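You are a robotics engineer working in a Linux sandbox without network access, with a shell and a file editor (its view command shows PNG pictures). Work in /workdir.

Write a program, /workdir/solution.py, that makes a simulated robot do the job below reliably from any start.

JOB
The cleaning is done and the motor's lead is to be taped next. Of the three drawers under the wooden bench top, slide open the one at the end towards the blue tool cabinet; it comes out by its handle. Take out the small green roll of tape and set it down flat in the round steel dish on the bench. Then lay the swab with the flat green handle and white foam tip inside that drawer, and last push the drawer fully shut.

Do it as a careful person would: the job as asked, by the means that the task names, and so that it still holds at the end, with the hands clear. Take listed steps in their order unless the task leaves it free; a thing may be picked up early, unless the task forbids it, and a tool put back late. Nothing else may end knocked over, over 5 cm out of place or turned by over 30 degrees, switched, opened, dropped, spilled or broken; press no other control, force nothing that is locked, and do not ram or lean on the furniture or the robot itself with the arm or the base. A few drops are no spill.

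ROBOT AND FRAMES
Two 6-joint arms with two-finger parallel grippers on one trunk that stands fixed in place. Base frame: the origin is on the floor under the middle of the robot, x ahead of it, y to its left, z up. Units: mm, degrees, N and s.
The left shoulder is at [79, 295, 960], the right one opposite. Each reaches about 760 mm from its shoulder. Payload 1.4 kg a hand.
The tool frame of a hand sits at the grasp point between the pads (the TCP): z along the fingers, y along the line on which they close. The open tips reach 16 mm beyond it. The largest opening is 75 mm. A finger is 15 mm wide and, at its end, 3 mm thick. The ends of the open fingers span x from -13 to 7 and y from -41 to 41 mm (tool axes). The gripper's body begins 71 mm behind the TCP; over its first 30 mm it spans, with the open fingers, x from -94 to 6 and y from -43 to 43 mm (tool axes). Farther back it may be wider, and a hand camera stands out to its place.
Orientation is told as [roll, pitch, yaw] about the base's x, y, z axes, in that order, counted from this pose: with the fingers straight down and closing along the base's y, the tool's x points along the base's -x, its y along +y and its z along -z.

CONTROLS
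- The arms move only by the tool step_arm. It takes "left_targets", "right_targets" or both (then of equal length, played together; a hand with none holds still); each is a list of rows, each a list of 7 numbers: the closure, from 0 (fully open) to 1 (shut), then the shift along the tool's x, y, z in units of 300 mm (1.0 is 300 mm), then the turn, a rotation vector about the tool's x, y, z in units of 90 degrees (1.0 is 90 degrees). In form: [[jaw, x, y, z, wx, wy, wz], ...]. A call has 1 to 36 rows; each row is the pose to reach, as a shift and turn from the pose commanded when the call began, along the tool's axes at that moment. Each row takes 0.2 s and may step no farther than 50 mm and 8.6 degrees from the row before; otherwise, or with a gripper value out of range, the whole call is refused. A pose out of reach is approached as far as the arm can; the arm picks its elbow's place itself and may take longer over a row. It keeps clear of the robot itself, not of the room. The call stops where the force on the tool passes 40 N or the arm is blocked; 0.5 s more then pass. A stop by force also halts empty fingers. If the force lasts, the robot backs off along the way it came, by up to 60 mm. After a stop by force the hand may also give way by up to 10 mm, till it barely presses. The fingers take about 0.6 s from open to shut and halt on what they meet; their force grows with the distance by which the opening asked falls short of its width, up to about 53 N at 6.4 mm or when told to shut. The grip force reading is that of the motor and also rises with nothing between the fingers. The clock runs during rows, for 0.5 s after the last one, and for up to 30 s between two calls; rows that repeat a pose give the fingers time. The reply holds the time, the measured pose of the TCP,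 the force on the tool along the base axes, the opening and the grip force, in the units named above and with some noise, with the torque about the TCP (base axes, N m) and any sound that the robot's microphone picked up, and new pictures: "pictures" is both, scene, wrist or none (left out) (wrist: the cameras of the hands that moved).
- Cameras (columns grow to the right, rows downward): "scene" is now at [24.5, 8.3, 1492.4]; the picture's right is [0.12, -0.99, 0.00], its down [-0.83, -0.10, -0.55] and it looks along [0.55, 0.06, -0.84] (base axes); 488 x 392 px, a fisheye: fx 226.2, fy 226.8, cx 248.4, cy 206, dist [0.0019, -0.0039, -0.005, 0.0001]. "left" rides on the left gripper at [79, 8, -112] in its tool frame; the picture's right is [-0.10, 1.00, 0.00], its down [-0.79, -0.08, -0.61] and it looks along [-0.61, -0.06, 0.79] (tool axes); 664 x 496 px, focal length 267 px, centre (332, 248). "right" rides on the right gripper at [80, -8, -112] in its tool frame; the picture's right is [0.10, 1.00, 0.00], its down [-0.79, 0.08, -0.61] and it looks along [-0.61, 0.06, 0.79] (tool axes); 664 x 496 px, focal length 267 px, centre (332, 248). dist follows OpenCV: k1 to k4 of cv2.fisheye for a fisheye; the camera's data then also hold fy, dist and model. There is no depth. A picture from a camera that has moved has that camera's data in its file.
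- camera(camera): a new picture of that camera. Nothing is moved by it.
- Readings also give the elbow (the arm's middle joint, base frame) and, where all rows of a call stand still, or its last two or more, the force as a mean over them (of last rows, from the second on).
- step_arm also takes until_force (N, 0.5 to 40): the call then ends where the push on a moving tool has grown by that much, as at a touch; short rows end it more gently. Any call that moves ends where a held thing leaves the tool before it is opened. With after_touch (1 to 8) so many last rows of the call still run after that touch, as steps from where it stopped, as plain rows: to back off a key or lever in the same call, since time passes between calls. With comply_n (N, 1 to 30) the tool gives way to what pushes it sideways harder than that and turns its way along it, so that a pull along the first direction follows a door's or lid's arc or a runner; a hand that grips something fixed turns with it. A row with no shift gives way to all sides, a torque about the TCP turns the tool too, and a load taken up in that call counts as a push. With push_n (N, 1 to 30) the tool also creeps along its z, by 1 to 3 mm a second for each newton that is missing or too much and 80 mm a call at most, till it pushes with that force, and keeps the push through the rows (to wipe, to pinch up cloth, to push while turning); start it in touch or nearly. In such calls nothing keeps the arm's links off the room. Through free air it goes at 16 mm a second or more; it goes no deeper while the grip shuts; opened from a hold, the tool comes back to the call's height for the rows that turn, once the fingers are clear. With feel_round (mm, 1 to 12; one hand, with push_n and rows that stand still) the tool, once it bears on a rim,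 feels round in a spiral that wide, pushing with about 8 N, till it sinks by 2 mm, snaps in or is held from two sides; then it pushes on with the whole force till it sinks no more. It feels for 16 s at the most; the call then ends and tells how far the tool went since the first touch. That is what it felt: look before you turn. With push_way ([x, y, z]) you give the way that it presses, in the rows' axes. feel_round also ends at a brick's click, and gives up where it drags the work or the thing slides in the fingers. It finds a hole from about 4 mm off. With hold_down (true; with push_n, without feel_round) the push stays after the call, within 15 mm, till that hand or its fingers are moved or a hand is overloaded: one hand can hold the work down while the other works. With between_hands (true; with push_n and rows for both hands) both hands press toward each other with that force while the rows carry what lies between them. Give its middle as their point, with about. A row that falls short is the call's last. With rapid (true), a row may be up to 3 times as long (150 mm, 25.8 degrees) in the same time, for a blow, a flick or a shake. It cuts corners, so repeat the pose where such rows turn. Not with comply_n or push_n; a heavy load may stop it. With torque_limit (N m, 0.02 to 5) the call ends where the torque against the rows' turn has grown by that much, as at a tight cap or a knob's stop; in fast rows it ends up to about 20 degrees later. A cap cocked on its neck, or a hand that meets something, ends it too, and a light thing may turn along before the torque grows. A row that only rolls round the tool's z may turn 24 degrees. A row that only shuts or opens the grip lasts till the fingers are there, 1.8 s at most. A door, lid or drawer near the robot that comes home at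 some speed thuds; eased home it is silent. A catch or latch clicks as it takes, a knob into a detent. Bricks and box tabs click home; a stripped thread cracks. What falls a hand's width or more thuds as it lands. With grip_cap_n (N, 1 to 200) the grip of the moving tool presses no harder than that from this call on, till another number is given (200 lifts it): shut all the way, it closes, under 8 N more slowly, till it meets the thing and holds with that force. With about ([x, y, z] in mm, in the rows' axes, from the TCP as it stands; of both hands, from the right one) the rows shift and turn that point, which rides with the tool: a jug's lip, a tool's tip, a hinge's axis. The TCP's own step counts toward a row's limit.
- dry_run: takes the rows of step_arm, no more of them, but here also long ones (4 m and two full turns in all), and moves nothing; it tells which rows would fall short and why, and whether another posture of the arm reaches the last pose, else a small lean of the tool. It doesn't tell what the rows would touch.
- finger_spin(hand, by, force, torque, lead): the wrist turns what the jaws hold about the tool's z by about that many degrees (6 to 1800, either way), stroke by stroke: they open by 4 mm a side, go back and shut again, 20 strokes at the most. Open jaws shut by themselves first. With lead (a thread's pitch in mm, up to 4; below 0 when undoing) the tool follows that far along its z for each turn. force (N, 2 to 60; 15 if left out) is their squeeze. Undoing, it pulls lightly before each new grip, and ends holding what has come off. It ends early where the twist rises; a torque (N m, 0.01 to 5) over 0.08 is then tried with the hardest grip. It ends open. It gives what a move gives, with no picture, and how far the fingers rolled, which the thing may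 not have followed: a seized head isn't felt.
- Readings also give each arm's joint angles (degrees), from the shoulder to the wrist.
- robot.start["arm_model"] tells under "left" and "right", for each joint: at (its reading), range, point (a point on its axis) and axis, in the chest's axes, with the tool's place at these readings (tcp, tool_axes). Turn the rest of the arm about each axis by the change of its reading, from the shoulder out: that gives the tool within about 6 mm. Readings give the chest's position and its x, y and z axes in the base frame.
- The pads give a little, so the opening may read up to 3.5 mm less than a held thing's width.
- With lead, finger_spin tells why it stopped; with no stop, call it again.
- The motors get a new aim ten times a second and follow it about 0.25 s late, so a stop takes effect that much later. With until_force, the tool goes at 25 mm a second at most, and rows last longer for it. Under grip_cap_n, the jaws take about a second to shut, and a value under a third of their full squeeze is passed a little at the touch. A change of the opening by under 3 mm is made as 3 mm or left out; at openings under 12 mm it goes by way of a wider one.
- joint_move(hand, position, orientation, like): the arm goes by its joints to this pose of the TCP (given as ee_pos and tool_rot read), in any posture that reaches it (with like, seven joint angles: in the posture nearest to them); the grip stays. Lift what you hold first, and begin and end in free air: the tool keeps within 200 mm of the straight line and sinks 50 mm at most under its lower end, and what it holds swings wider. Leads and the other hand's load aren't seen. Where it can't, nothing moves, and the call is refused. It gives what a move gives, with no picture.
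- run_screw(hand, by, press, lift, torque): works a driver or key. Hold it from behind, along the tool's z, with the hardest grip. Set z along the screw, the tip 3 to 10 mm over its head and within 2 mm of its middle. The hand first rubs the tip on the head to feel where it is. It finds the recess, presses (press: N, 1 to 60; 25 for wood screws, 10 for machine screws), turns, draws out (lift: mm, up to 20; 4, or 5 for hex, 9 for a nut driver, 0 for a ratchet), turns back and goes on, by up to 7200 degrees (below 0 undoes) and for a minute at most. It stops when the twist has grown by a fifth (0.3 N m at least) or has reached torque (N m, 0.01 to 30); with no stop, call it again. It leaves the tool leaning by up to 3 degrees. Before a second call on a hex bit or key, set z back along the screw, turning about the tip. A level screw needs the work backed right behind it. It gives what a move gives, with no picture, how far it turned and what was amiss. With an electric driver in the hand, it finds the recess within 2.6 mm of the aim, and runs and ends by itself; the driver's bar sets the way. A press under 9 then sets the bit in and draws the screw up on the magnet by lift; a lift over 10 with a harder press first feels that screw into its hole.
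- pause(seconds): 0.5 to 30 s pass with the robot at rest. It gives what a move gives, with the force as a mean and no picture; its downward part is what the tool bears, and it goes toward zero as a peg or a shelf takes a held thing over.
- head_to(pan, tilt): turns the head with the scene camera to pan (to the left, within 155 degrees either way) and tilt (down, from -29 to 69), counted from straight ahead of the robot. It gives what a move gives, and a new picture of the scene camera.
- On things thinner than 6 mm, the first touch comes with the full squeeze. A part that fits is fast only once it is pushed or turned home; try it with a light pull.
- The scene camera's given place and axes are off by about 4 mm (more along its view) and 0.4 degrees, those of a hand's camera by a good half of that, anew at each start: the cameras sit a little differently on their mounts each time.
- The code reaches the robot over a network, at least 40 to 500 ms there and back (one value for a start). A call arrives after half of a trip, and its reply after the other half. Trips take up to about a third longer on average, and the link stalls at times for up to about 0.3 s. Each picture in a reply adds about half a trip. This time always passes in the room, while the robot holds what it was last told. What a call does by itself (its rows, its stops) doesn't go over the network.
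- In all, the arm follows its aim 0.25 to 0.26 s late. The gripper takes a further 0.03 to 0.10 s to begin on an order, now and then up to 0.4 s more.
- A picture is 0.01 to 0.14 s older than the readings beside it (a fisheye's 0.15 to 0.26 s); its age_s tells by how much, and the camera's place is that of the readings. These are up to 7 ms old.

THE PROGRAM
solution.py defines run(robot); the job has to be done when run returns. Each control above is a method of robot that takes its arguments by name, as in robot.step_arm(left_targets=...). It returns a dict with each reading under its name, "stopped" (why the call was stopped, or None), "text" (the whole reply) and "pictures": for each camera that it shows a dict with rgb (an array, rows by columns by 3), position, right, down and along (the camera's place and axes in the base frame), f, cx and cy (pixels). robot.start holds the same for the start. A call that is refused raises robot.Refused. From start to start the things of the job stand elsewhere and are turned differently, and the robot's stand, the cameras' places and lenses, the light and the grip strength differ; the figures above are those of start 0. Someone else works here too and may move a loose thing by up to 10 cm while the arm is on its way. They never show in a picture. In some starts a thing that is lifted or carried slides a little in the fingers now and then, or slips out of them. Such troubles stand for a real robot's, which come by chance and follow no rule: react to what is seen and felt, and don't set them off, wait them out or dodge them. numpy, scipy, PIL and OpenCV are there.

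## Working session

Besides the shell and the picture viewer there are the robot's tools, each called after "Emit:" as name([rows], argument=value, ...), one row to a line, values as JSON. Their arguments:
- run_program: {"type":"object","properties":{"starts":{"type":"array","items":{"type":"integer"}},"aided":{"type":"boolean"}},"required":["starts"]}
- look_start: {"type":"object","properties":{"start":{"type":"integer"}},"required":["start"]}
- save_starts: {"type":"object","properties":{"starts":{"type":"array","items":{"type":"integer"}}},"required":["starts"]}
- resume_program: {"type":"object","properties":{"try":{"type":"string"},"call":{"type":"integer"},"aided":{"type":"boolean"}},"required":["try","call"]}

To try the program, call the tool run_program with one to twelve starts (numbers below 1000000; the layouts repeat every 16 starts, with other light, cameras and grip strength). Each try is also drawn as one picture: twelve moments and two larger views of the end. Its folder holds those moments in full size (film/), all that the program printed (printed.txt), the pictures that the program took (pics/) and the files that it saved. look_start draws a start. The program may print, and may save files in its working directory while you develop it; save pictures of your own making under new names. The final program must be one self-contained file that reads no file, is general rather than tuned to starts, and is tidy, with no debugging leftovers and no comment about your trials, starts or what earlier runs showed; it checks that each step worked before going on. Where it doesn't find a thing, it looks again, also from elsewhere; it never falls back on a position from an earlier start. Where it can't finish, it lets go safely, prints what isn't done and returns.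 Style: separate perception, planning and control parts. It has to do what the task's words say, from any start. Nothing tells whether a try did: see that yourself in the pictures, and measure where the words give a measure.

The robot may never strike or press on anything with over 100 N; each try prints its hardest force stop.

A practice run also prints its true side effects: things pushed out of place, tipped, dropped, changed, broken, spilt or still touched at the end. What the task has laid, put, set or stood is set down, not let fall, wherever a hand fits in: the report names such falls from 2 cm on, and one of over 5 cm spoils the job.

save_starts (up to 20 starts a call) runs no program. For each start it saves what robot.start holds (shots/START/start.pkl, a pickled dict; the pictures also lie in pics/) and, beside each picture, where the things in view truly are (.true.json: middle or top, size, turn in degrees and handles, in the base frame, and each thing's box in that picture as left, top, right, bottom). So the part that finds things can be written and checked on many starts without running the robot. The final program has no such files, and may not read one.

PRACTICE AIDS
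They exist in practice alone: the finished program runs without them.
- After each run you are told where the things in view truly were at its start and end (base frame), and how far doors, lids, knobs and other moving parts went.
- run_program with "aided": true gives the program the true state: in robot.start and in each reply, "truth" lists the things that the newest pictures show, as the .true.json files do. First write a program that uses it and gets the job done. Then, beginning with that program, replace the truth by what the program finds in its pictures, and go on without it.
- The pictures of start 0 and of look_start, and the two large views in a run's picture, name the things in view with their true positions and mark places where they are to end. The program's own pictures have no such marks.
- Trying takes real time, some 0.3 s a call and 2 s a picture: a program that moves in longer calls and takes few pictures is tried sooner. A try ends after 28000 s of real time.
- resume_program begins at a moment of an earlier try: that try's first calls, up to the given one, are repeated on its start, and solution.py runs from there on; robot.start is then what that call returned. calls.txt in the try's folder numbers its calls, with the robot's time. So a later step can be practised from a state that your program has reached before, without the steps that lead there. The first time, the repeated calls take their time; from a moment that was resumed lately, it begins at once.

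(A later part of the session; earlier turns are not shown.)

Emit:
run_program(starts=[18,19,20,21,24,25,26,27,28,29,30,31], aided=true)

```text
start 18: the program ran to its end; ended at 76 s after 31 calls; force stops 0; side effects: none; picture: runs/008_start18/film.png
truly, at the start (base frame, mm): right bench drawer middle [678.0, -114.0, 691.0], slid to 0.0 (shut 0.0, open 330.0); steel parts dish middle [660.0, -36.0, 813.0], turned -147.0 degrees; foam swab middle [565.0, -174.0, 806.0], turned 41.0 degrees
truly, at the end (base frame, mm): right bench drawer middle [474.0, 91.0, 691.0], slid to 288.9 (shut 0.0, open 330.0); insulating tape middle [403.0, 73.0, 677.0], turned -137.0 degrees; steel parts dish middle [684.0, -131.0, 813.0], turned -144.0 degrees; foam swab middle [565.0, -174.0, 806.0], turned 41.0 degrees; right bench drawer inside top [495.0, 69.0, 667.0], turned -135.0 degrees; felt oiler middle [654.0, -305.0, 807.0], turned -132.0 degrees; duct tape middle [453.0, -29.0, 692.0], turned -135.0 degrees; tape measure middle [587.0, 77.0, 701.0], turned -105.0 degrees; new drive belt middle [825.0, -392.0, 804.0]; new belt clip middle [745.0, -485.0, 810.0], turned -135.0 degrees; masking tape middle [510.0, 197.0, 680.0], turned -135.0 degrees
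truly, parts that move: right bench drawer slides from 0 (shut) to 330 (open) mm: 0 at the start, 0 to 288.9 on the way, 288.9 at the end; middle bench drawer slides from 0 (shut) to 330 (open) mm: 0 at the start, 0 to 0 on the way, 0 at the end

start 19: the program ran to its end; ended at 73 s after 27 calls; force stops 0; side effects: none; picture: runs/008_start19/film.png
truly, at the start (base frame, mm): right bench drawer middle [715.0, 148.0, 691.0], slid to 0.0 (shut 0.0, open 330.0); steel parts dish middle [650.0, 396.0, 813.0], turned -54.0 degrees; foam swab middle [430.0, 236.0, 806.0], turned 114.0 degrees; star screwdriver middle [531.0, 509.0, 813.0], turned 45.0 degrees; middle bench drawer middle [417.0, 445.0, 691.0], slid to 0.0 (shut 0.0, open 330.0); sponge middle [343.0, 767.0, 816.0]; left bench drawer middle [119.0, 743.0, 691.0], slid to 0.0 (shut 0.0, open 330.0)
truly, at the end (base frame, mm): right bench drawer middle [508.0, -59.0, 691.0], slid to 292.5 (shut 0.0, open 330.0); insulating tape middle [522.0, -159.0, 677.0], turned 166.0 degrees; steel parts dish middle [650.0, 396.0, 813.0], turned -54.0 degrees; foam swab middle [430.0, 236.0, 806.0], turned 114.0 degrees; right bench drawer inside top [529.0, -38.0, 667.0], turned -45.0 degrees; tape measure middle [521.0, 55.0, 701.0], turned -15.0 degrees; middle bench drawer middle [417.0, 445.0, 691.0], slid to 0.0 (shut 0.0, open 330.0); masking tape middle [401.0, -23.0, 680.0], turned -45.0 degrees; duct tape middle [628.0, -79.0, 692.0], turned -45.0 degrees
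truly, parts that move: right bench drawer slides from 0 (shut) to 330 (open) mm: 0 at the start, 0 to 292.5 on the way, 292.5 at the end; middle bench drawer slides from 0 (shut) to 330 (open) mm: 0 at the start, 0 to 0 on the way, 0 at the end; left bench drawer slides from 0 (shut) to 330 (open) mm: 0 at the start, 0 to 0 on the way, 0 at the end; motor pulley turns from 0 (shut) to 360 (open) degrees: -0 at the start, -0 to -0 on the way, -0 at the end

start 20: the program ran to its end; ended at 81 s after 33 calls; force stops 0; side effects: none; picture: runs/008_start20/film.png
truly, at the start (base frame, mm): right bench drawer middle [750.0, 254.0, 691.0], slid to 0.0 (shut 0.0, open 330.0); steel parts dish middle [744.0, 482.0, 813.0], turned -162.0 degrees; foam swab middle [708.0, 209.0, 806.0], turned 34.0 degrees; middle bench drawer middle [452.0, 551.0, 691.0], slid to 0.0 (shut 0.0, open 330.0); star screwdriver middle [566.0, 615.0, 813.0], turned 45.0 degrees; sponge middle [378.0, 873.0, 816.0]
truly, at the end (base frame, mm): right bench drawer middle [542.0, 46.0, 691.0], slid to 293.7 (shut 0.0, open 330.0); insulating tape middle [562.0, -40.0, 677.0], turned -72.0 degrees; steel parts dish middle [744.0, 482.0, 813.0], turned -162.0 degrees; foam swab middle [708.0, 209.0, 806.0], turned 34.0 degrees; right bench drawer inside top [564.0, 68.0, 667.0], turned -45.0 degrees; tape measure middle [556.0, 160.0, 701.0], turned -15.0 degrees; duct tape middle [662.0, 26.0, 692.0], turned -45.0 degrees; felt oiler middle [900.0, 328.0, 807.0], turned -42.0 degrees; masking tape middle [436.0, 83.0, 680.0], turned -45.0 degrees; new drive belt middle [1029.0, 401.0, 804.0]; new belt clip middle [1121.0, 322.0, 810.0], turned -45.0 degrees
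truly, parts that move: right bench drawer slides from 0 (shut) to 330 (open) mm: 0 at the start, 0 to 293.7 on the way, 293.7 at the end; middle bench drawer slides from 0 (shut) to 330 (open) mm: 0 at the start, 0 to 0 on the way, 0 at the end; left bench drawer slides from 0 (shut) to 330 (open) mm: 0 at the start, 0 to 0 on the way, 0 at the end; motor pulley turns from 0 (shut) to 360 (open) degrees: -0 at the start, -0 to -0 on the way, -0 at the end

start 21: the program crashed; ended at 50 s after 23 calls; force stops 0; side effects: none; picture: runs/008_start21/film.png
truly, at the start (base frame, mm): right bench drawer middle [607.0, -43.0, 691.0], slid to 0.0 (shut 0.0, open 330.0); steel parts dish middle [668.0, -143.0, 813.0], turned 52.0 degrees; foam swab middle [466.0, -181.0, 806.0], turned -129.0 degrees; felt oiler middle [533.0, -284.0, 807.0], turned -132.0 degrees; new belt clip middle [675.0, -414.0, 810.0], turned -135.0 degrees
truly, at the end (base frame, mm): right bench drawer middle [409.0, 156.0, 691.0], slid to 280.4 (shut 0.0, open 330.0); insulating tape middle [278.0, 164.0, 677.0], turned 128.0 degrees; steel parts dish middle [668.0, -143.0, 813.0], turned 52.0 degrees; foam swab middle [466.0, -181.0, 806.0], turned -129.0 degrees; right bench drawer inside top [430.0, 134.0, 667.0], turned -135.0 degrees; masking tape middle [445.0, 262.0, 680.0], turned -135.0 degrees; duct tape middle [389.0, 36.0, 692.0], turned -135.0 degrees; tape measure middle [523.0, 142.0, 701.0], turned -105.0 degrees
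truly, parts that move: right bench drawer slides from 0 (shut) to 330 (open) mm: 0 at the start, 0 to 283 on the way, 280.4 at the end; middle bench drawer slides from 0 (shut) to 330 (open) mm: 0 at the start, 0 to 0 on the way, 0 at the end
Traceback (most recent call last):
  File "solution.py", line 642, in run
    try: survey(robot)
         ~~~~~~^^^^^^^
  File "solution.py", line 672, in survey
    go(g.side,PARKED[g.side],44)
    ~~^^^^^^^^^^^^^^^^^^^^^^^^^^
  File "solution.py", line 653, in go
    if not A.travel(p): raise Setback('travel')
                        ^^^^^^^^^^^^^^^^^^^^^^^
<run_path>.Setback: travel

start 24: the program crashed; ended at 53 s after 22 calls; force stops 0; side effects: none; picture: runs/008_start24/film.png
truly, at the start (base frame, mm): right bench drawer middle [678.0, -184.0, 691.0], slid to 0.0 (shut 0.0, open 330.0); steel parts dish middle [775.0, -199.0, 813.0], turned 61.0 degrees; foam swab middle [515.0, -187.0, 806.0], turned -83.0 degrees
truly, at the end (base frame, mm): right bench drawer middle [472.0, 22.0, 691.0], slid to 291.2 (shut 0.0, open 330.0); insulating tape middle [337.0, -6.0, 677.0], turned -142.0 degrees; steel parts dish middle [775.0, -199.0, 813.0], turned 61.0 degrees; foam swab middle [515.0, -187.0, 806.0], turned -83.0 degrees; right bench drawer inside top [493.0, 0.0, 667.0], turned -135.0 degrees; masking tape middle [508.0, 128.0, 680.0], turned -135.0 degrees; tape measure middle [586.0, 8.0, 701.0], turned -105.0 degrees
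truly, parts that move: right bench drawer slides from 0 (shut) to 330 (open) mm: 0 at the start, 0 to 291.2 on the way, 291.2 at the end
Traceback (most recent call last):
  File "solution.py", line 642, in run
    try: survey(robot)
         ~~~~~~^^^^^^^
  File "solution.py", line 693, in survey
    go(side,q);A.reach(P)
    ~~^^^^^^^^
  File "solution.py", line 653, in go
    if not A.travel(p): raise Setback('travel')
                        ^^^^^^^^^^^^^^^^^^^^^^^
<run_path>.Setback: travel

start 25: the program ran to its end; ended at 79 s after 33 calls; force stops 0; side effects: none; picture: runs/008_start25/film.png
truly, at the start (base frame, mm): right bench drawer middle [821.0, 41.0, 691.0], slid to 0.0 (shut 0.0, open 330.0); foam swab middle [525.0, 237.0, 806.0], turned 153.0 degrees
truly, at the end (base frame, mm): right bench drawer middle [617.0, -163.0, 691.0], slid to 288.6 (shut 0.0, open 330.0); insulating tape middle [606.0, -215.0, 677.0], turned -136.0 degrees; steel parts dish middle [720.0, 249.0, 813.0], turned 40.0 degrees; foam swab middle [525.0, 237.0, 806.0], turned 153.0 degrees; right bench drawer inside top [638.0, -141.0, 667.0], turned -45.0 degrees; middle bench drawer middle [523.0, 339.0, 691.0], slid to 0.0 (shut 0.0, open 330.0); star screwdriver middle [637.0, 403.0, 813.0], turned 45.0 degrees; felt oiler middle [836.0, 194.0, 807.0], turned -42.0 degrees; tape measure middle [630.0, -49.0, 701.0], turned -15.0 degrees; motor pulley middle [771.0, 559.0, 920.0], turned to -0.0 degrees (shut 0.0, open 360.0); carriage motor middle [788.0, 562.0, 859.0], turned -45.0 degrees; masking tape middle [510.0, -126.0, 680.0], turned -45.0 degrees; sponge middle [449.0, 661.0, 816.0]; dusting brush middle [896.0, 441.0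, 804.0], turned -37.0 degrees
truly, parts that move: right bench drawer slides from 0 (shut) to 330 (open) mm: 0 at the start, 0 to 288.6 on the way, 288.6 at the end; left bench drawer slides from 0 (shut) to 330 (open) mm: 0 at the start, 0 to 0 on the way, 0 at the end; middle bench drawer slides from 0 (shut) to 330 (open) mm: 0 at the start, 0 to 0 on the way, 0 at the end; motor pulley turns from 0 (shut) to 360 (open) degrees: -0 at the start, -0 to -0 on the way, -0 at the end

start 26: the program ran to its end; ended at 83 s after 28 calls; force stops 0; side effects: none; picture: runs/008_start26/film.png
truly, at the start (base frame, mm): right bench drawer middle [750.0, 254.0, 691.0], slid to 0.0 (shut 0.0, open 330.0); steel parts dish middle [713.0, 496.0, 813.0], turned 20.0 degrees; foam swab middle [611.0, 389.0, 806.0], turned -66.0 degrees; middle bench drawer middle [452.0, 551.0, 691.0], slid to 0.0 (shut 0.0, open 330.0)
truly, at the end (base frame, mm): right bench drawer middle [545.0, 49.0, 691.0], slid to 289.8 (shut 0.0, open 330.0); insulating tape middle [607.0, -83.0, 677.0], turned 136.0 degrees; steel parts dish middle [713.0, 496.0, 813.0], turned 20.0 degrees; foam swab middle [611.0, 389.0, 806.0], turned -66.0 degrees; right bench drawer inside top [567.0, 70.0, 667.0], turned -45.0 degrees; felt oiler middle [829.0, 342.0, 807.0], turned -42.0 degrees; dusting brush middle [825.0, 653.0, 804.0], turned -37.0 degrees; star screwdriver middle [566.0, 615.0, 813.0], turned 45.0 degrees; carriage motor middle [717.0, 774.0, 859.0], turned -45.0 degrees; middle bench drawer middle [452.0, 551.0, 691.0], slid to 0.0 (shut 0.0, open 330.0); tension spring middle [754.0, 792.0, 912.0], turned -45.0 degrees; new magenta ink cartridge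 middle [905.0, 721.0, 836.0], turned 45.0 degrees; new yellow ink cartridge middle [927.0, 699.0, 836.0], turned 45.0 degrees; new cyan ink cartridge middle [883.0, 743.0, 836.0], turned 45.0 degrees; cartridge tray middle [894.0, 732.0, 815.0], turned -45.0 degrees; new black ink cartridge middle [861.0, 765.0, 836.0], turned 45.0 degrees
truly, parts that move: right bench drawer slides from 0 (shut) to 330 (open) mm: 0 at the start, 0 to 289.8 on the way, 289.8 at the end; middle bench drawer slides from 0 (shut) to 330 (open) mm: 0 at the start, 0 to 0 on the way, 0 at the end; left bench drawer slides from 0 (shut) to 330 (open) mm: 0 at the start, 0 to 0 on the way, 0 at the end

start 27: the program ran to its end; ended at 58 s after 26 calls; force stops 0; side effects: none; picture: runs/008_start27/film.png
truly, at the start (base frame, mm): right bench drawer middle [678.0, -113.0, 691.0], slid to 0.0 (shut 0.0, open 330.0); steel parts dish middle [690.0, -147.0, 813.0], turned -177.0 degrees; foam swab middle [627.0, -16.0, 806.0], turned -133.0 degrees; felt oiler middle [624.0, -335.0, 807.0], turned -132.0 degrees
truly, at the end (base frame, mm): right bench drawer middle [475.0, 90.0, 691.0], slid to 287.4 (shut 0.0, open 330.0); insulating tape middle [310.0, 32.0, 677.0], turned 75.0 degrees; steel parts dish middle [690.0, -147.0, 813.0], turned -177.0 degrees; foam swab middle [627.0, -16.0, 806.0], turned -133.0 degrees; right bench drawer inside top [496.0, 68.0, 667.0], turned -135.0 degrees; tape measure middle [588.0, 76.0, 701.0], turned -105.0 degrees; duct tape middle [454.0, -30.0, 692.0], turned -135.0 degrees; masking tape middle [511.0, 196.0, 680.0], turned -135.0 degrees; new drive belt middle [825.0, -392.0, 804.0]; middle bench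 drawer middle [975.0, 184.0, 691.0], slid to 0.0 (shut 0.0, open 330.0)
truly, parts that move: right bench drawer slides from 0 (shut) to 330 (open) mm: 0 at the start, 0 to 287.4 on the way, 287.4 at the end; middle bench drawer slides from 0 (shut) to 330 (open) mm: 0 at the start, 0 to 0 on the way, 0 at the end

start 28: the program ran to its end; ended at 88 s after 35 calls; force stops 0; side effects: none; picture: runs/008_start28/film.png
truly, at the start (base frame, mm): right bench drawer middle [678.0, -43.0, 691.0], slid to 0.0 (shut 0.0, open 330.0); steel parts dish middle [680.0, -141.0, 813.0], turned 133.0 degrees; foam swab middle [528.0, -110.0, 806.0], turned -138.0 degrees; felt oiler middle [612.0, -276.0, 807.0], turned -132.0 degrees
truly, at the end (base frame, mm): right bench drawer middle [471.0, 164.0, 691.0], slid to 292.1 (shut 0.0, open 330.0); insulating tape middle [333.0, 124.0, 677.0], turned 153.0 degrees; steel parts dish middle [680.0, -141.0, 813.0], turned 133.0 degrees; foam swab middle [528.0, -110.0, 806.0], turned -138.0 degrees; right bench drawer inside top [493.0, 142.0, 667.0], turned -135.0 degrees; felt oiler middle [612.0, -276.0, 807.0], turned -132.0 degrees; duct tape middle [451.0, 44.0, 692.0], turned -135.0 degrees; tape measure middle [585.0, 150.0, 701.0], turned -105.0 degrees; new drive belt middle [825.0, -322.0, 804.0]; masking tape middle [508.0, 270.0, 680.0], turned -135.0 degrees
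truly, parts that move: right bench drawer slides from 0 (shut) to 330 (open) mm: 0 at the start, 0 to 292.1 on the way, 292.1 at the end

start 29: the program crashed; ended at 38 s after 16 calls; force stops 0; side effects: none; picture: runs/008_start29/film.png
truly, at the start (base frame, mm): right bench drawer middle [607.0, -43.0, 691.0], slid to 0.0 (shut 0.0, open 330.0); steel parts dish middle [630.0, -128.0, 813.0], turned 69.0 degrees; foam swab middle [451.0, -119.0, 806.0], turned -101.0 degrees; felt oiler middle [542.0, -275.0, 807.0], turned -132.0 degrees; new belt clip middle [675.0, -414.0, 810.0], turned -135.0 degrees
truly, at the end (base frame, mm): right bench drawer middle [401.0, 163.0, 691.0], slid to 291.6 (shut 0.0, open 330.0); insulating tape middle [308.0, 145.0, 677.0], turned -137.0 degrees; steel parts dish middle [630.0, -128.0, 813.0], turned 69.0 degrees; foam swab middle [451.0, -119.0, 806.0], turned -101.0 degrees; right bench drawer inside top [422.0, 142.0, 667.0], turned -135.0 degrees; masking tape middle [437.0, 270.0, 680.0], turned -135.0 degrees; duct tape middle [381.0, 44.0, 692.0], turned -135.0 degrees; tape measure middle [515.0, 150.0, 701.0], turned -105.0 degrees
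truly, parts that move: right bench drawer slides from 0 (shut) to 330 (open) mm: 0 at the start, 0 to 291.6 on the way, 291.6 at the end
Traceback (most recent call last):
  File "solution.py", line 642, in run
    try: survey(robot)
         ~~~~~~^^^^^^^
  File "solution.py", line 672, in survey
    go(g.side,PARKED[g.side],44)
    ~~^^^^^^^^^^^^^^^^^^^^^^^^^^
  File "solution.py", line 653, in go
    if not A.travel(p): raise Setback('travel')
                        ^^^^^^^^^^^^^^^^^^^^^^^
<run_path>.Setback: travel

start 30: the program ran to its end; ended at 74 s after 32 calls; force stops 0; side effects: none; picture: runs/008_start30/film.png
truly, at the start (base frame, mm): right bench drawer middle [678.0, -113.0, 691.0], slid to 0.0 (shut 0.0, open 330.0); steel parts dish middle [714.0, -151.0, 813.0], turned -31.0 degrees; foam swab middle [540.0, -130.0, 806.0], turned 46.0 degrees; felt oiler middle [645.0, -313.0, 807.0], turned -132.0 degrees
truly, at the end (base frame, mm): right bench drawer middle [470.0, 94.0, 691.0], slid to 293.9 (shut 0.0, open 330.0); insulating tape middle [315.0, 78.0, 677.0], turned 170.0 degrees; steel parts dish middle [714.0, -151.0, 813.0], turned -31.0 degrees; foam swab middle [540.0, -130.0, 806.0], turned 46.0 degrees; right bench drawer inside top [491.0, 73.0, 667.0], turned -135.0 degrees; felt oiler middle [645.0, -313.0, 807.0], turned -132.0 degrees; duct tape middle [450.0, -25.0, 692.0], turned -135.0 degrees; tape measure middle [584.0, 81.0, 701.0], turned -105.0 degrees; masking tape middle [506.0, 201.0, 680.0], turned -135.0 degrees; new drive belt middle [825.0, -392.0, 804.0]
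truly, parts that move: right bench drawer slides from 0 (shut) to 330 (open) mm: 0 at the start, 0 to 293.9 on the way, 293.9 at the end

start 31: the program crashed; ended at 41 s after 18 calls; force stops 0; side effects: none; picture: runs/008_start31/film.png
truly, at the start (base frame, mm): right bench drawer middle [607.0, -114.0, 691.0], slid to 0.0 (shut 0.0, open 330.0); steel parts dish middle [758.0, -107.0, 813.0], turned 26.0 degrees; foam swab middle [548.0, -90.0, 806.0], turned -120.0 degrees; felt oiler middle [605.0, -283.0, 807.0], turned -132.0 degrees; new belt clip middle [675.0, -485.0, 810.0], turned -135.0 degrees
truly, at the end (base frame, mm): right bench drawer middle [402.0, 92.0, 691.0], slid to 290.6 (shut 0.0, open 330.0); insulating tape middle [272.0, 41.0, 677.0], turned -3.0 degrees; steel parts dish middle [758.0, -107.0, 813.0], turned 26.0 degrees; foam swab middle [548.0, -90.0, 806.0], turned -120.0 degrees; right bench drawer inside top [423.0, 70.0, 667.0], turned -135.0 degrees; masking tape middle [438.0, 198.0, 680.0], turned -135.0 degrees; duct tape middle [381.0, -28.0, 692.0], turned -135.0 degrees; tape measure middle [515.0, 78.0, 701.0], turned -105.0 degrees
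truly, parts that move: right bench drawer slides from 0 (shut) to 330 (open) mm: 0 at the start, 0 to 290.6 on the way, 290.6 at the end
Traceback (most recent call last):
  File "solution.py", line 642, in run
    try: survey(robot)
         ~~~~~~^^^^^^^
  File "solution.py", line 672, in survey
    go(g.side,PARKED[g.side],44)
    ~~^^^^^^^^^^^^^^^^^^^^^^^^^^
  File "solution.py", line 653, in go
    if not A.travel(p): raise Setback('travel')
                        ^^^^^^^^^^^^^^^^^^^^^^^
<run_path>.Setback: travel
```

```bash
cd /workdir && ls -la . src dev runs | head -100 && wc -l src/*.py dev/*.py
```

```text
.:
total 5964
drwxr-xr-x  8 agent agent    4096 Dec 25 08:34 .
drwxr-xr-x 22 root  root     4096 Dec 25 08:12 ..
drwxr-xr-x  2 agent agent    4096 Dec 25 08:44 dev
-rw-r--r--  1 agent agent 2182341 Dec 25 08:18 m0.png
-rw-r--r--  1 agent agent 2223587 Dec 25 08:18 m1.png
drwxr-xr-x  2 agent agent    4096 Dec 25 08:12 pics
drwxr-xr-x 23 agent agent    4096 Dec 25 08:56 runs
drwxr-xr-x 18 agent agent    4096 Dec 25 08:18 shots
-rw-r--r--  1 agent agent   31183 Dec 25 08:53 solution.py
drwxr-xr-x  2 agent agent    4096 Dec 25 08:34 src
drwxr-xr-x  3 agent agent    4096 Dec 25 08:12 start0
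-rw-r--r--  1 agent agent  682117 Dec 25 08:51 v.png
-rw-r--r--  1 agent agent  946617 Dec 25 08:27 v2.png

dev:
total 92
drwxr-xr-x 2 agent agent  4096 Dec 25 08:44 .
drwxr-xr-x 8 agent agent  4096 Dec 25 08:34 ..
-rwxr-xr-x 1 agent agent   117 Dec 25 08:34 build.sh
-rw-r--r-- 1 agent agent  2103 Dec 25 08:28 cam.py
-rw-r--r-- 1 agent agent  2398 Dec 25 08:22 ik.py
-rw-r--r-- 1 agent agent  1694 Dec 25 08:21 kin.py
-rw-r--r-- 1 agent agent   481 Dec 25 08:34 layouts.py
-rw-r--r-- 1 agent agent   265 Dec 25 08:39 logs.py
-rw-r--r-- 1 agent agent   683 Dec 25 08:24 mont.py
-rw-r--r-- 1 agent agent 26839 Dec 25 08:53 sol.py
-rw-r--r-- 1 agent agent  1591 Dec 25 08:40 spy.py
-rw-r--r-- 1 agent agent  2753 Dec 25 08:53 survey.py
-rw-r--r-- 1 agent agent   482 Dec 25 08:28 t1.py
-rw-r--r-- 1 agent agent   808 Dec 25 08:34 t2.py
-rw-r--r-- 1 agent agent   814 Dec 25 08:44 t3.py
-rw-r--r-- 1 agent agent  1783 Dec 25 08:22 x0.py
-rw-r--r-- 1 agent agent  1694 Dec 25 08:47 x1.py

runs:
total 92
drwxr-xr-x 23 agent agent 4096 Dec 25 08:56 .
drwxr-xr-x  8 agent agent 4096 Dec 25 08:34 ..
drwxr-xr-x  3 agent agent 4096 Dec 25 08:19 002_start2
drwxr-xr-x  4 agent agent 4096 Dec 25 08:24 003_start2
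drwxr-xr-x  4 agent agent 4096 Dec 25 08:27 004_start2
drwxr-xr-x  4 agent agent 4096 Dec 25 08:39 005_start16
drwxr-xr-x  4 agent agent 4096 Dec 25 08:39 005_start17
drwxr-xr-x  4 agent agent 4096 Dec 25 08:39 005_start22
drwxr-xr-x  4 agent agent 4096 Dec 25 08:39 005_start23
drwxr-xr-x  4 agent agent 4096 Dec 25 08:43 006_start3
drwxr-xr-x  4 agent agent 4096 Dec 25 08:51 007_start3
drwxr-xr-x  4 agent agent 4096 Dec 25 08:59 008_start18
drwxr-xr-x  4 agent agent 4096 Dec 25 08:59 008_start19
drwxr-xr-x  4 agent agent 4096 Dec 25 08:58 008_start20
drwxr-xr-x  4 agent agent 4096 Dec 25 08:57 008_start21
drwxr-xr-x  4 agent agent 4096 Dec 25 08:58 008_start24
drwxr-xr-x  4 agent agent 4096 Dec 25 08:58 008_start25
drwxr-xr-x  4 agent agent 4096 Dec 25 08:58 008_start26
drwxr-xr-x  4 agent agent 4096 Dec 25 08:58 008_start27
drwxr-xr-x  4 agent agent 4096 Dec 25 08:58 008_start28
drwxr-xr-x  4 agent agent 4096 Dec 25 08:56 008_start29
drwxr-xr-x  4 agent agent 4096 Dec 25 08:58 008_start30
drwxr-xr-x  4 agent agent 4096 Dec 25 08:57 008_start31

src:
total 40
drwxr-xr-x 2 agent agent  4096 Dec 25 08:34 .
drwxr-xr-x 8 agent agent  4096 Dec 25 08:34 ..
-rw-r--r-- 1 agent agent 10550 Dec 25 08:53 10_base.py
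-rw-r--r-- 1 agent agent 11680 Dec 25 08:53 30_plan.py
-rw-r--r-- 1 agent agent  4609 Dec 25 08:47 50_control.py
  266 src/10_base.py
  243 src/30_plan.py
  101 src/50_control.py
   38 dev/cam.py
   50 dev/ik.py
   39 dev/kin.py
   10 dev/layouts.py
    5 dev/logs.py
   11 dev/mont.py
  610 dev/sol.py
   28 dev/spy.py
   57 dev/survey.py
   11 dev/t1.py
   11 dev/t2.py
   15 dev/t3.py
   35 dev/x0.py
   29 dev/x1.py
 1559 total
```

```bash
cd /workdir && cat src/10_base.py
```

```text
"""Open the bench drawer nearest the blue cabinet, put its green tape in the steel dish,
lay the green swab in the drawer and shut it.

Parts: geometry, robot model, perception, planning, control and the job itself.
Lengths are in mm and angles in degrees, in the robot's base frame unless noted.
"""
from dataclasses import dataclass, field, replace
from itertools import product

import cv2
import numpy as np
from scipy import ndimage, optimize
from scipy.spatial.transform import Rotation

# ======================================================================================
# The furniture and the things of the job
# ======================================================================================
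# Bench frame: the origin lies under the middle of the shut drawer's handle, u runs along
# the bench's front to the right of someone facing it, and v runs into the bench.

BENCH_TOP, BENCH_UNDERSIDE = 800.0, 760.0
BENCH_LENGTH, BENCH_DEPTH = 1400.0, 700.0
BENCH_EDGE = 20.0            # v of the top's front edge
BENCH_CLEAR_DEPTH = 440.0    # v beyond which tall equipment stands
DRAWER_PITCH = 421.0         # from one drawer's middle to the next
DRAWER_FRONT, DRAWER_PANEL = 38.0, 16.0
DRAWER_HALF, DRAWER_INNER_HALF = 208.0, 196.0
DRAWER_BOTTOM, DRAWER_FLOOR, DRAWER_RIM = 625.0, 667.5, 756.0
HANDLE_Z, HANDLE_HALF, HANDLE_RADIUS = 705.0, 68.0, 6.0

TAPE_RADIUS, TAPE_HOLE, TAPE_HEIGHT = 31.0, 16.0, 19.0
DISH_RADIUS, DISH_FLOOR_RADIUS, DISH_HEIGHT, DISH_FLOOR = 55.0, 46.0, 27.0, 2.0
SWAB_LENGTH, SWAB_TIP_LENGTH, SWAB_WIDTH, SWAB_HEIGHT = 125.0, 28.0, 11.0, 6.0

SIDES = ("left", "right")
UP = np.array([0.0, 0.0, 1.0])


class Setback(Exception):
    """A step did not work out."""


# ======================================================================================
# Geometry
# ======================================================================================

def unit(vector):
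    vector = np.asarray(vector, float)
    return vector / np.linalg.norm(vector, axis=-1, keepdims=True)


def turn(axis, angle):
    """Rotation matrices about the x, y or z axis; angle may be an array."""
    angle = np.radians(np.asarray(angle, float))
    i = "xyz".index(axis)
    j, k = (i + 1) % 3, (i + 2) % 3
    matrix = np.zeros(angle.shape + (3, 3))
    matrix[..., i, i] = 1
    matrix[..., j, j] = matrix[..., k, k] = np.cos(angle)
    matrix[..., k, j] = np.sin(angle)
    matrix[..., j, k] = -np.sin(angle)
    return matrix


def direction(heading):
    """The level unit vector with this heading."""
    return turn("z", heading)[..., 0]


def heading_of(vector):
    return np.degrees(np.arctan2(vector[..., 1], vector[..., 0]))


def wrap(angle, period=360.0):
    return (angle + period / 2) % period - period / 2


def rotation_vector(matrix):
    return Rotation.from_matrix(matrix).as_rotvec(degrees=True)


def rotation_matrix(vector):
    return Rotation.from_rotvec(vector, degrees=True).as_matrix()


FINGERS_DOWN = np.diag([-1.0, 1.0, -1.0])


def tool_axes(heading, tilt):
    """Fingers that close on a level line and lean from straight down towards the heading."""
    return turn("z", heading) @ turn("y", -np.asarray(tilt, float)) @ FINGERS_DOWN


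@dataclass(frozen=True)
class Pose:
    position: np.ndarray
    axes: np.ndarray

    def shifted(self, shift):
        return Pose(self.position + shift, self.axes)

    def backed(self, distance):
        return self.shifted(-distance * self.axes[:, 2])

    def towards(self, other, fractions):
        """Positions and axes on the straight way to another pose."""
        fractions = np.asarray(fractions, float)[:, None]
        spin = rotation_vector(self.axes.T @ other.axes)
        return (self.position + fractions * (other.position - self.position),
                self.axes @ rotation_matrix(fractions * spin))

    def gap(self, other):
        """Distance and angle to another pose."""
        return (np.linalg.norm(other.position - self.position),
                np.linalg.norm(rotation_vector(self.axes.T @ other.axes)))


@dataclass(frozen=True)
class Bench:
    """Where the bench stands, told by the drawer of the job."""
    origin: np.ndarray
    heading: float      # of v
    end: int = 1        # the drawer is at the right (1) or the left (-1) end

    @property
    def axes(self):
        return turn("z", self.heading - 90.0)

    @property
    def inward(self):
        return direction(self.heading)

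    @property
    def span(self):
        """u of the top's left and right ends."""
        middle = -self.end * DRAWER_PITCH
        return middle - BENCH_LENGTH / 2, middle + BENCH_LENGTH / 2

    def to_base(self, points):
        return np.asarray(points, float) @ self.axes.T + self.origin

    def to_bench(self, points):
        return (np.asarray(points, float) - self.origin) @ self.axes

    def handle(self, opened):
        return self.to_base([0.0, -opened, HANDLE_Z])


# ======================================================================================
# Robot model
# ======================================================================================
# A posture is [azimuth, shoulder, elbow, wrist pitch, wrist yaw, roll], with the same
# senses for both arms.

SHOULDER = {"left": np.array([60.0, 300.0, 960.0]), "right": np.array([60.0, -300.0, 960.0])}
SHOULDER_OFFSET, UPPER_ARM, ELBOW_OFFSET, FOREARM, WRIST_LINK = 20.0, 264.0, 60.0, 245.0, 74.0
WRIST_TO_TCP = np.array([44.0, 0.0, 166.3])
POSTURE_MIN = np.array([-148.0, -88.0, 2.0, -88.0, -88.0, -118.0])
POSTURE_MAX = np.array([148.0, 118.0, 175.0, 88.0, 88.0, 118.0])
FULL_OPENING, FINGERTIP = 75.0, 16.0
CAMERA_AT, CAMERA_AXIS = np.array([79.0, 0.0, -112.0]), np.array([-0.61, 0.0, 0.79])
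PLATE = (np.array([-80.0, -425.0, 840.0]), np.array([160.0, 425.0, 872.0]))
MAST_AT, MAST_RADIUS, STAND_RADIUS = np.array([-30.0, 0.0]), 45.0, 70.0


def arm_frames(side, postures):
    """Joint centres, TCP and tool axes for postures (N, 6)."""
    azimuth, shoulder, elbow, pitch, yaw, roll = np.atleast_2d(postures).T
    radial = direction(azimuth)

    def along(angle):
        angle = np.radians(angle)[:, None]
        return np.sin(angle) * radial + np.cos(angle) * UP

    lean = shoulder + elbow + pitch
    joints = {"shoulder": SHOULDER[side] + SHOULDER_OFFSET * radial}
    joints["elbow"] = joints["shoulder"] + UPPER_ARM * along(shoulder)
    joints["crook"] = joints["elbow"] + ELBOW_OFFSET * along(shoulder + elbow - 90)
    joints["pitch"] = joints["crook"] + FOREARM * along(shoulder + elbow)
    joints["wrist"] = joints["pitch"] + WRIST_LINK * along(lean)
    joints["motor"] = joints["wrist"] + 55.0 * along(lean - 90)
    axes = turn("z", azimuth) @ turn("y", lean) @ turn("x", -yaw) @ turn("z", roll)
    return joints, joints["wrist"] + axes @ WRIST_TO_TCP, axes


def pose_at(side, posture):
    _, positions, axes = arm_frames(side, posture)
    return Pose(positions[0], axes[0])


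def solve_postures(side, positions, axes):
    """Postures for TCP poses, and the room left to the limits (below 0: out of reach)."""
    positions = np.atleast_2d(positions)
    axes = np.broadcast_to(axes, (len(positions), 3, 3))
    wrist = positions - axes @ WRIST_TO_TCP - SHOULDER[side]
    azimuth = heading_of(wrist)
    local = turn("z", -azimuth) @ axes
    yaw = np.degrees(np.arcsin(np.clip(local[:, 1, 2], -1, 1)))
    lean = np.degrees(np.arctan2(local[:, 0, 2], local[:, 2, 2]))
    rest = turn("x", yaw) @ turn("y", -lean) @ local
    roll = heading_of(rest[:, :, 0])
    out = (np.hypot(wrist[:, 0], wrist[:, 1]) - SHOULDER_OFFSET
           - WRIST_LINK * np.sin(np.radians(lean)))
    up = wrist[:, 2] - WRIST_LINK * np.cos(np.radians(lean))
    span, lower = np.hypot(out, up), np.hypot(FOREARM, ELBOW_OFFSET)
    bend = np.arccos(np.clip((span**2 - UPPER_ARM**2 - lower**2) / (2 * UPPER_ARM * lower), -1, 1))
    shoulder = np.degrees(np.arctan2(out, up)
                          - np.arctan2(lower * np.sin(bend), UPPER_ARM + lower * np.cos(bend)))
    elbow = np.degrees(bend + np.arctan2(ELBOW_OFFSET, FOREARM))
    postures = np.stack([azimuth, shoulder, elbow, wrap(lean - shoulder - elbow), yaw, roll], 1)
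    to_limits = np.minimum(postures - POSTURE_MIN, POSTURE_MAX - postures).min(1)
    return postures, np.minimum(2.0 * to_limits, UPPER_ARM + lower - span)


def posture_for(side, pose):
    return solve_postures(side, pose.position, pose.axes)[0][0]


def finger_balls(opening):
    """Balls (x, y, z, radius) in the tool frame along the edges of both fingers."""
    balls = []
    for rise in (2, 7, 13, 19, 26, 34, 44, 58, 74):
        thickness = 3.0 + 0.28 * rise
        radius = 1.5 + 0.04 * rise
        front, back = 6.0 - radius, -5.0 - 0.9 * rise + radius
        outline = ((front, radius), (front, thickness - radius), (back, radius),
                   ((front + back) / 2, 0.7 * thickness - radius))
        balls += [(x, sign * (opening / 2 + y), FINGERTIP - rise, radius)
                  for x, y in outline for sign in (-1, 1)]
    return np.array(balls)


def hand_balls(side):
    """Balls in the tool frame for the gripper's body and its camera."""
    camera_y = 8.0 if side == "left" else -8.0
    balls = [(x, y, -86.0, 18.0) for x in (-78, -44, -10) for y in (-32, 0, 32)]
    balls += [(-44.0, 0.0, z, 34.0) for z in (-112, -138)]
    balls += [(x, camera_y, -122.0, 11.0) for x in (5, 25, 45, 62)]
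    balls += [(80.0, camera_y, -114.0, 17.0)]
    return np.array(balls)


def arm_balls(joints):
    """Centres (N, M, 3) and radii of balls along the links; the upper arm comes first."""
    links = (("shoulder", "elbow", 6, 38.0), ("crook", "pitch", 7, 34.0),
             ("pitch", "motor", 2, 40.0), ("wrist", "motor", 2, 34.0))
    centres, radii = [], []
    for start, end, count, radius in links:
        share = np.linspace(0, 1, count)[:, None]
        centres.append(joints[start][:, None] * (1 - share) + joints[end][:, None] * share)
        radii += [radius] * count
    return np.concatenate(centres, 1), np.array(radii)


def place_balls(balls, positions, axes):
    return positions[:, None] + balls[:, :3] @ np.swapaxes(axes, 1, 2), balls[:, 3]


def body_balls(side, posture, opening=FULL_OPENING):
    """All balls of one arm in one posture."""
    joints, position, axes = arm_frames(side, posture)
    links, link_radii = arm_balls(joints)
    tool = np.vstack([hand_balls(side), finger_balls(opening)])
    hand, hand_radii = place_balls(tool, position, axes)
    return np.vstack([links[0], hand[0]]), np.concatenate([link_radii, hand_radii])
```

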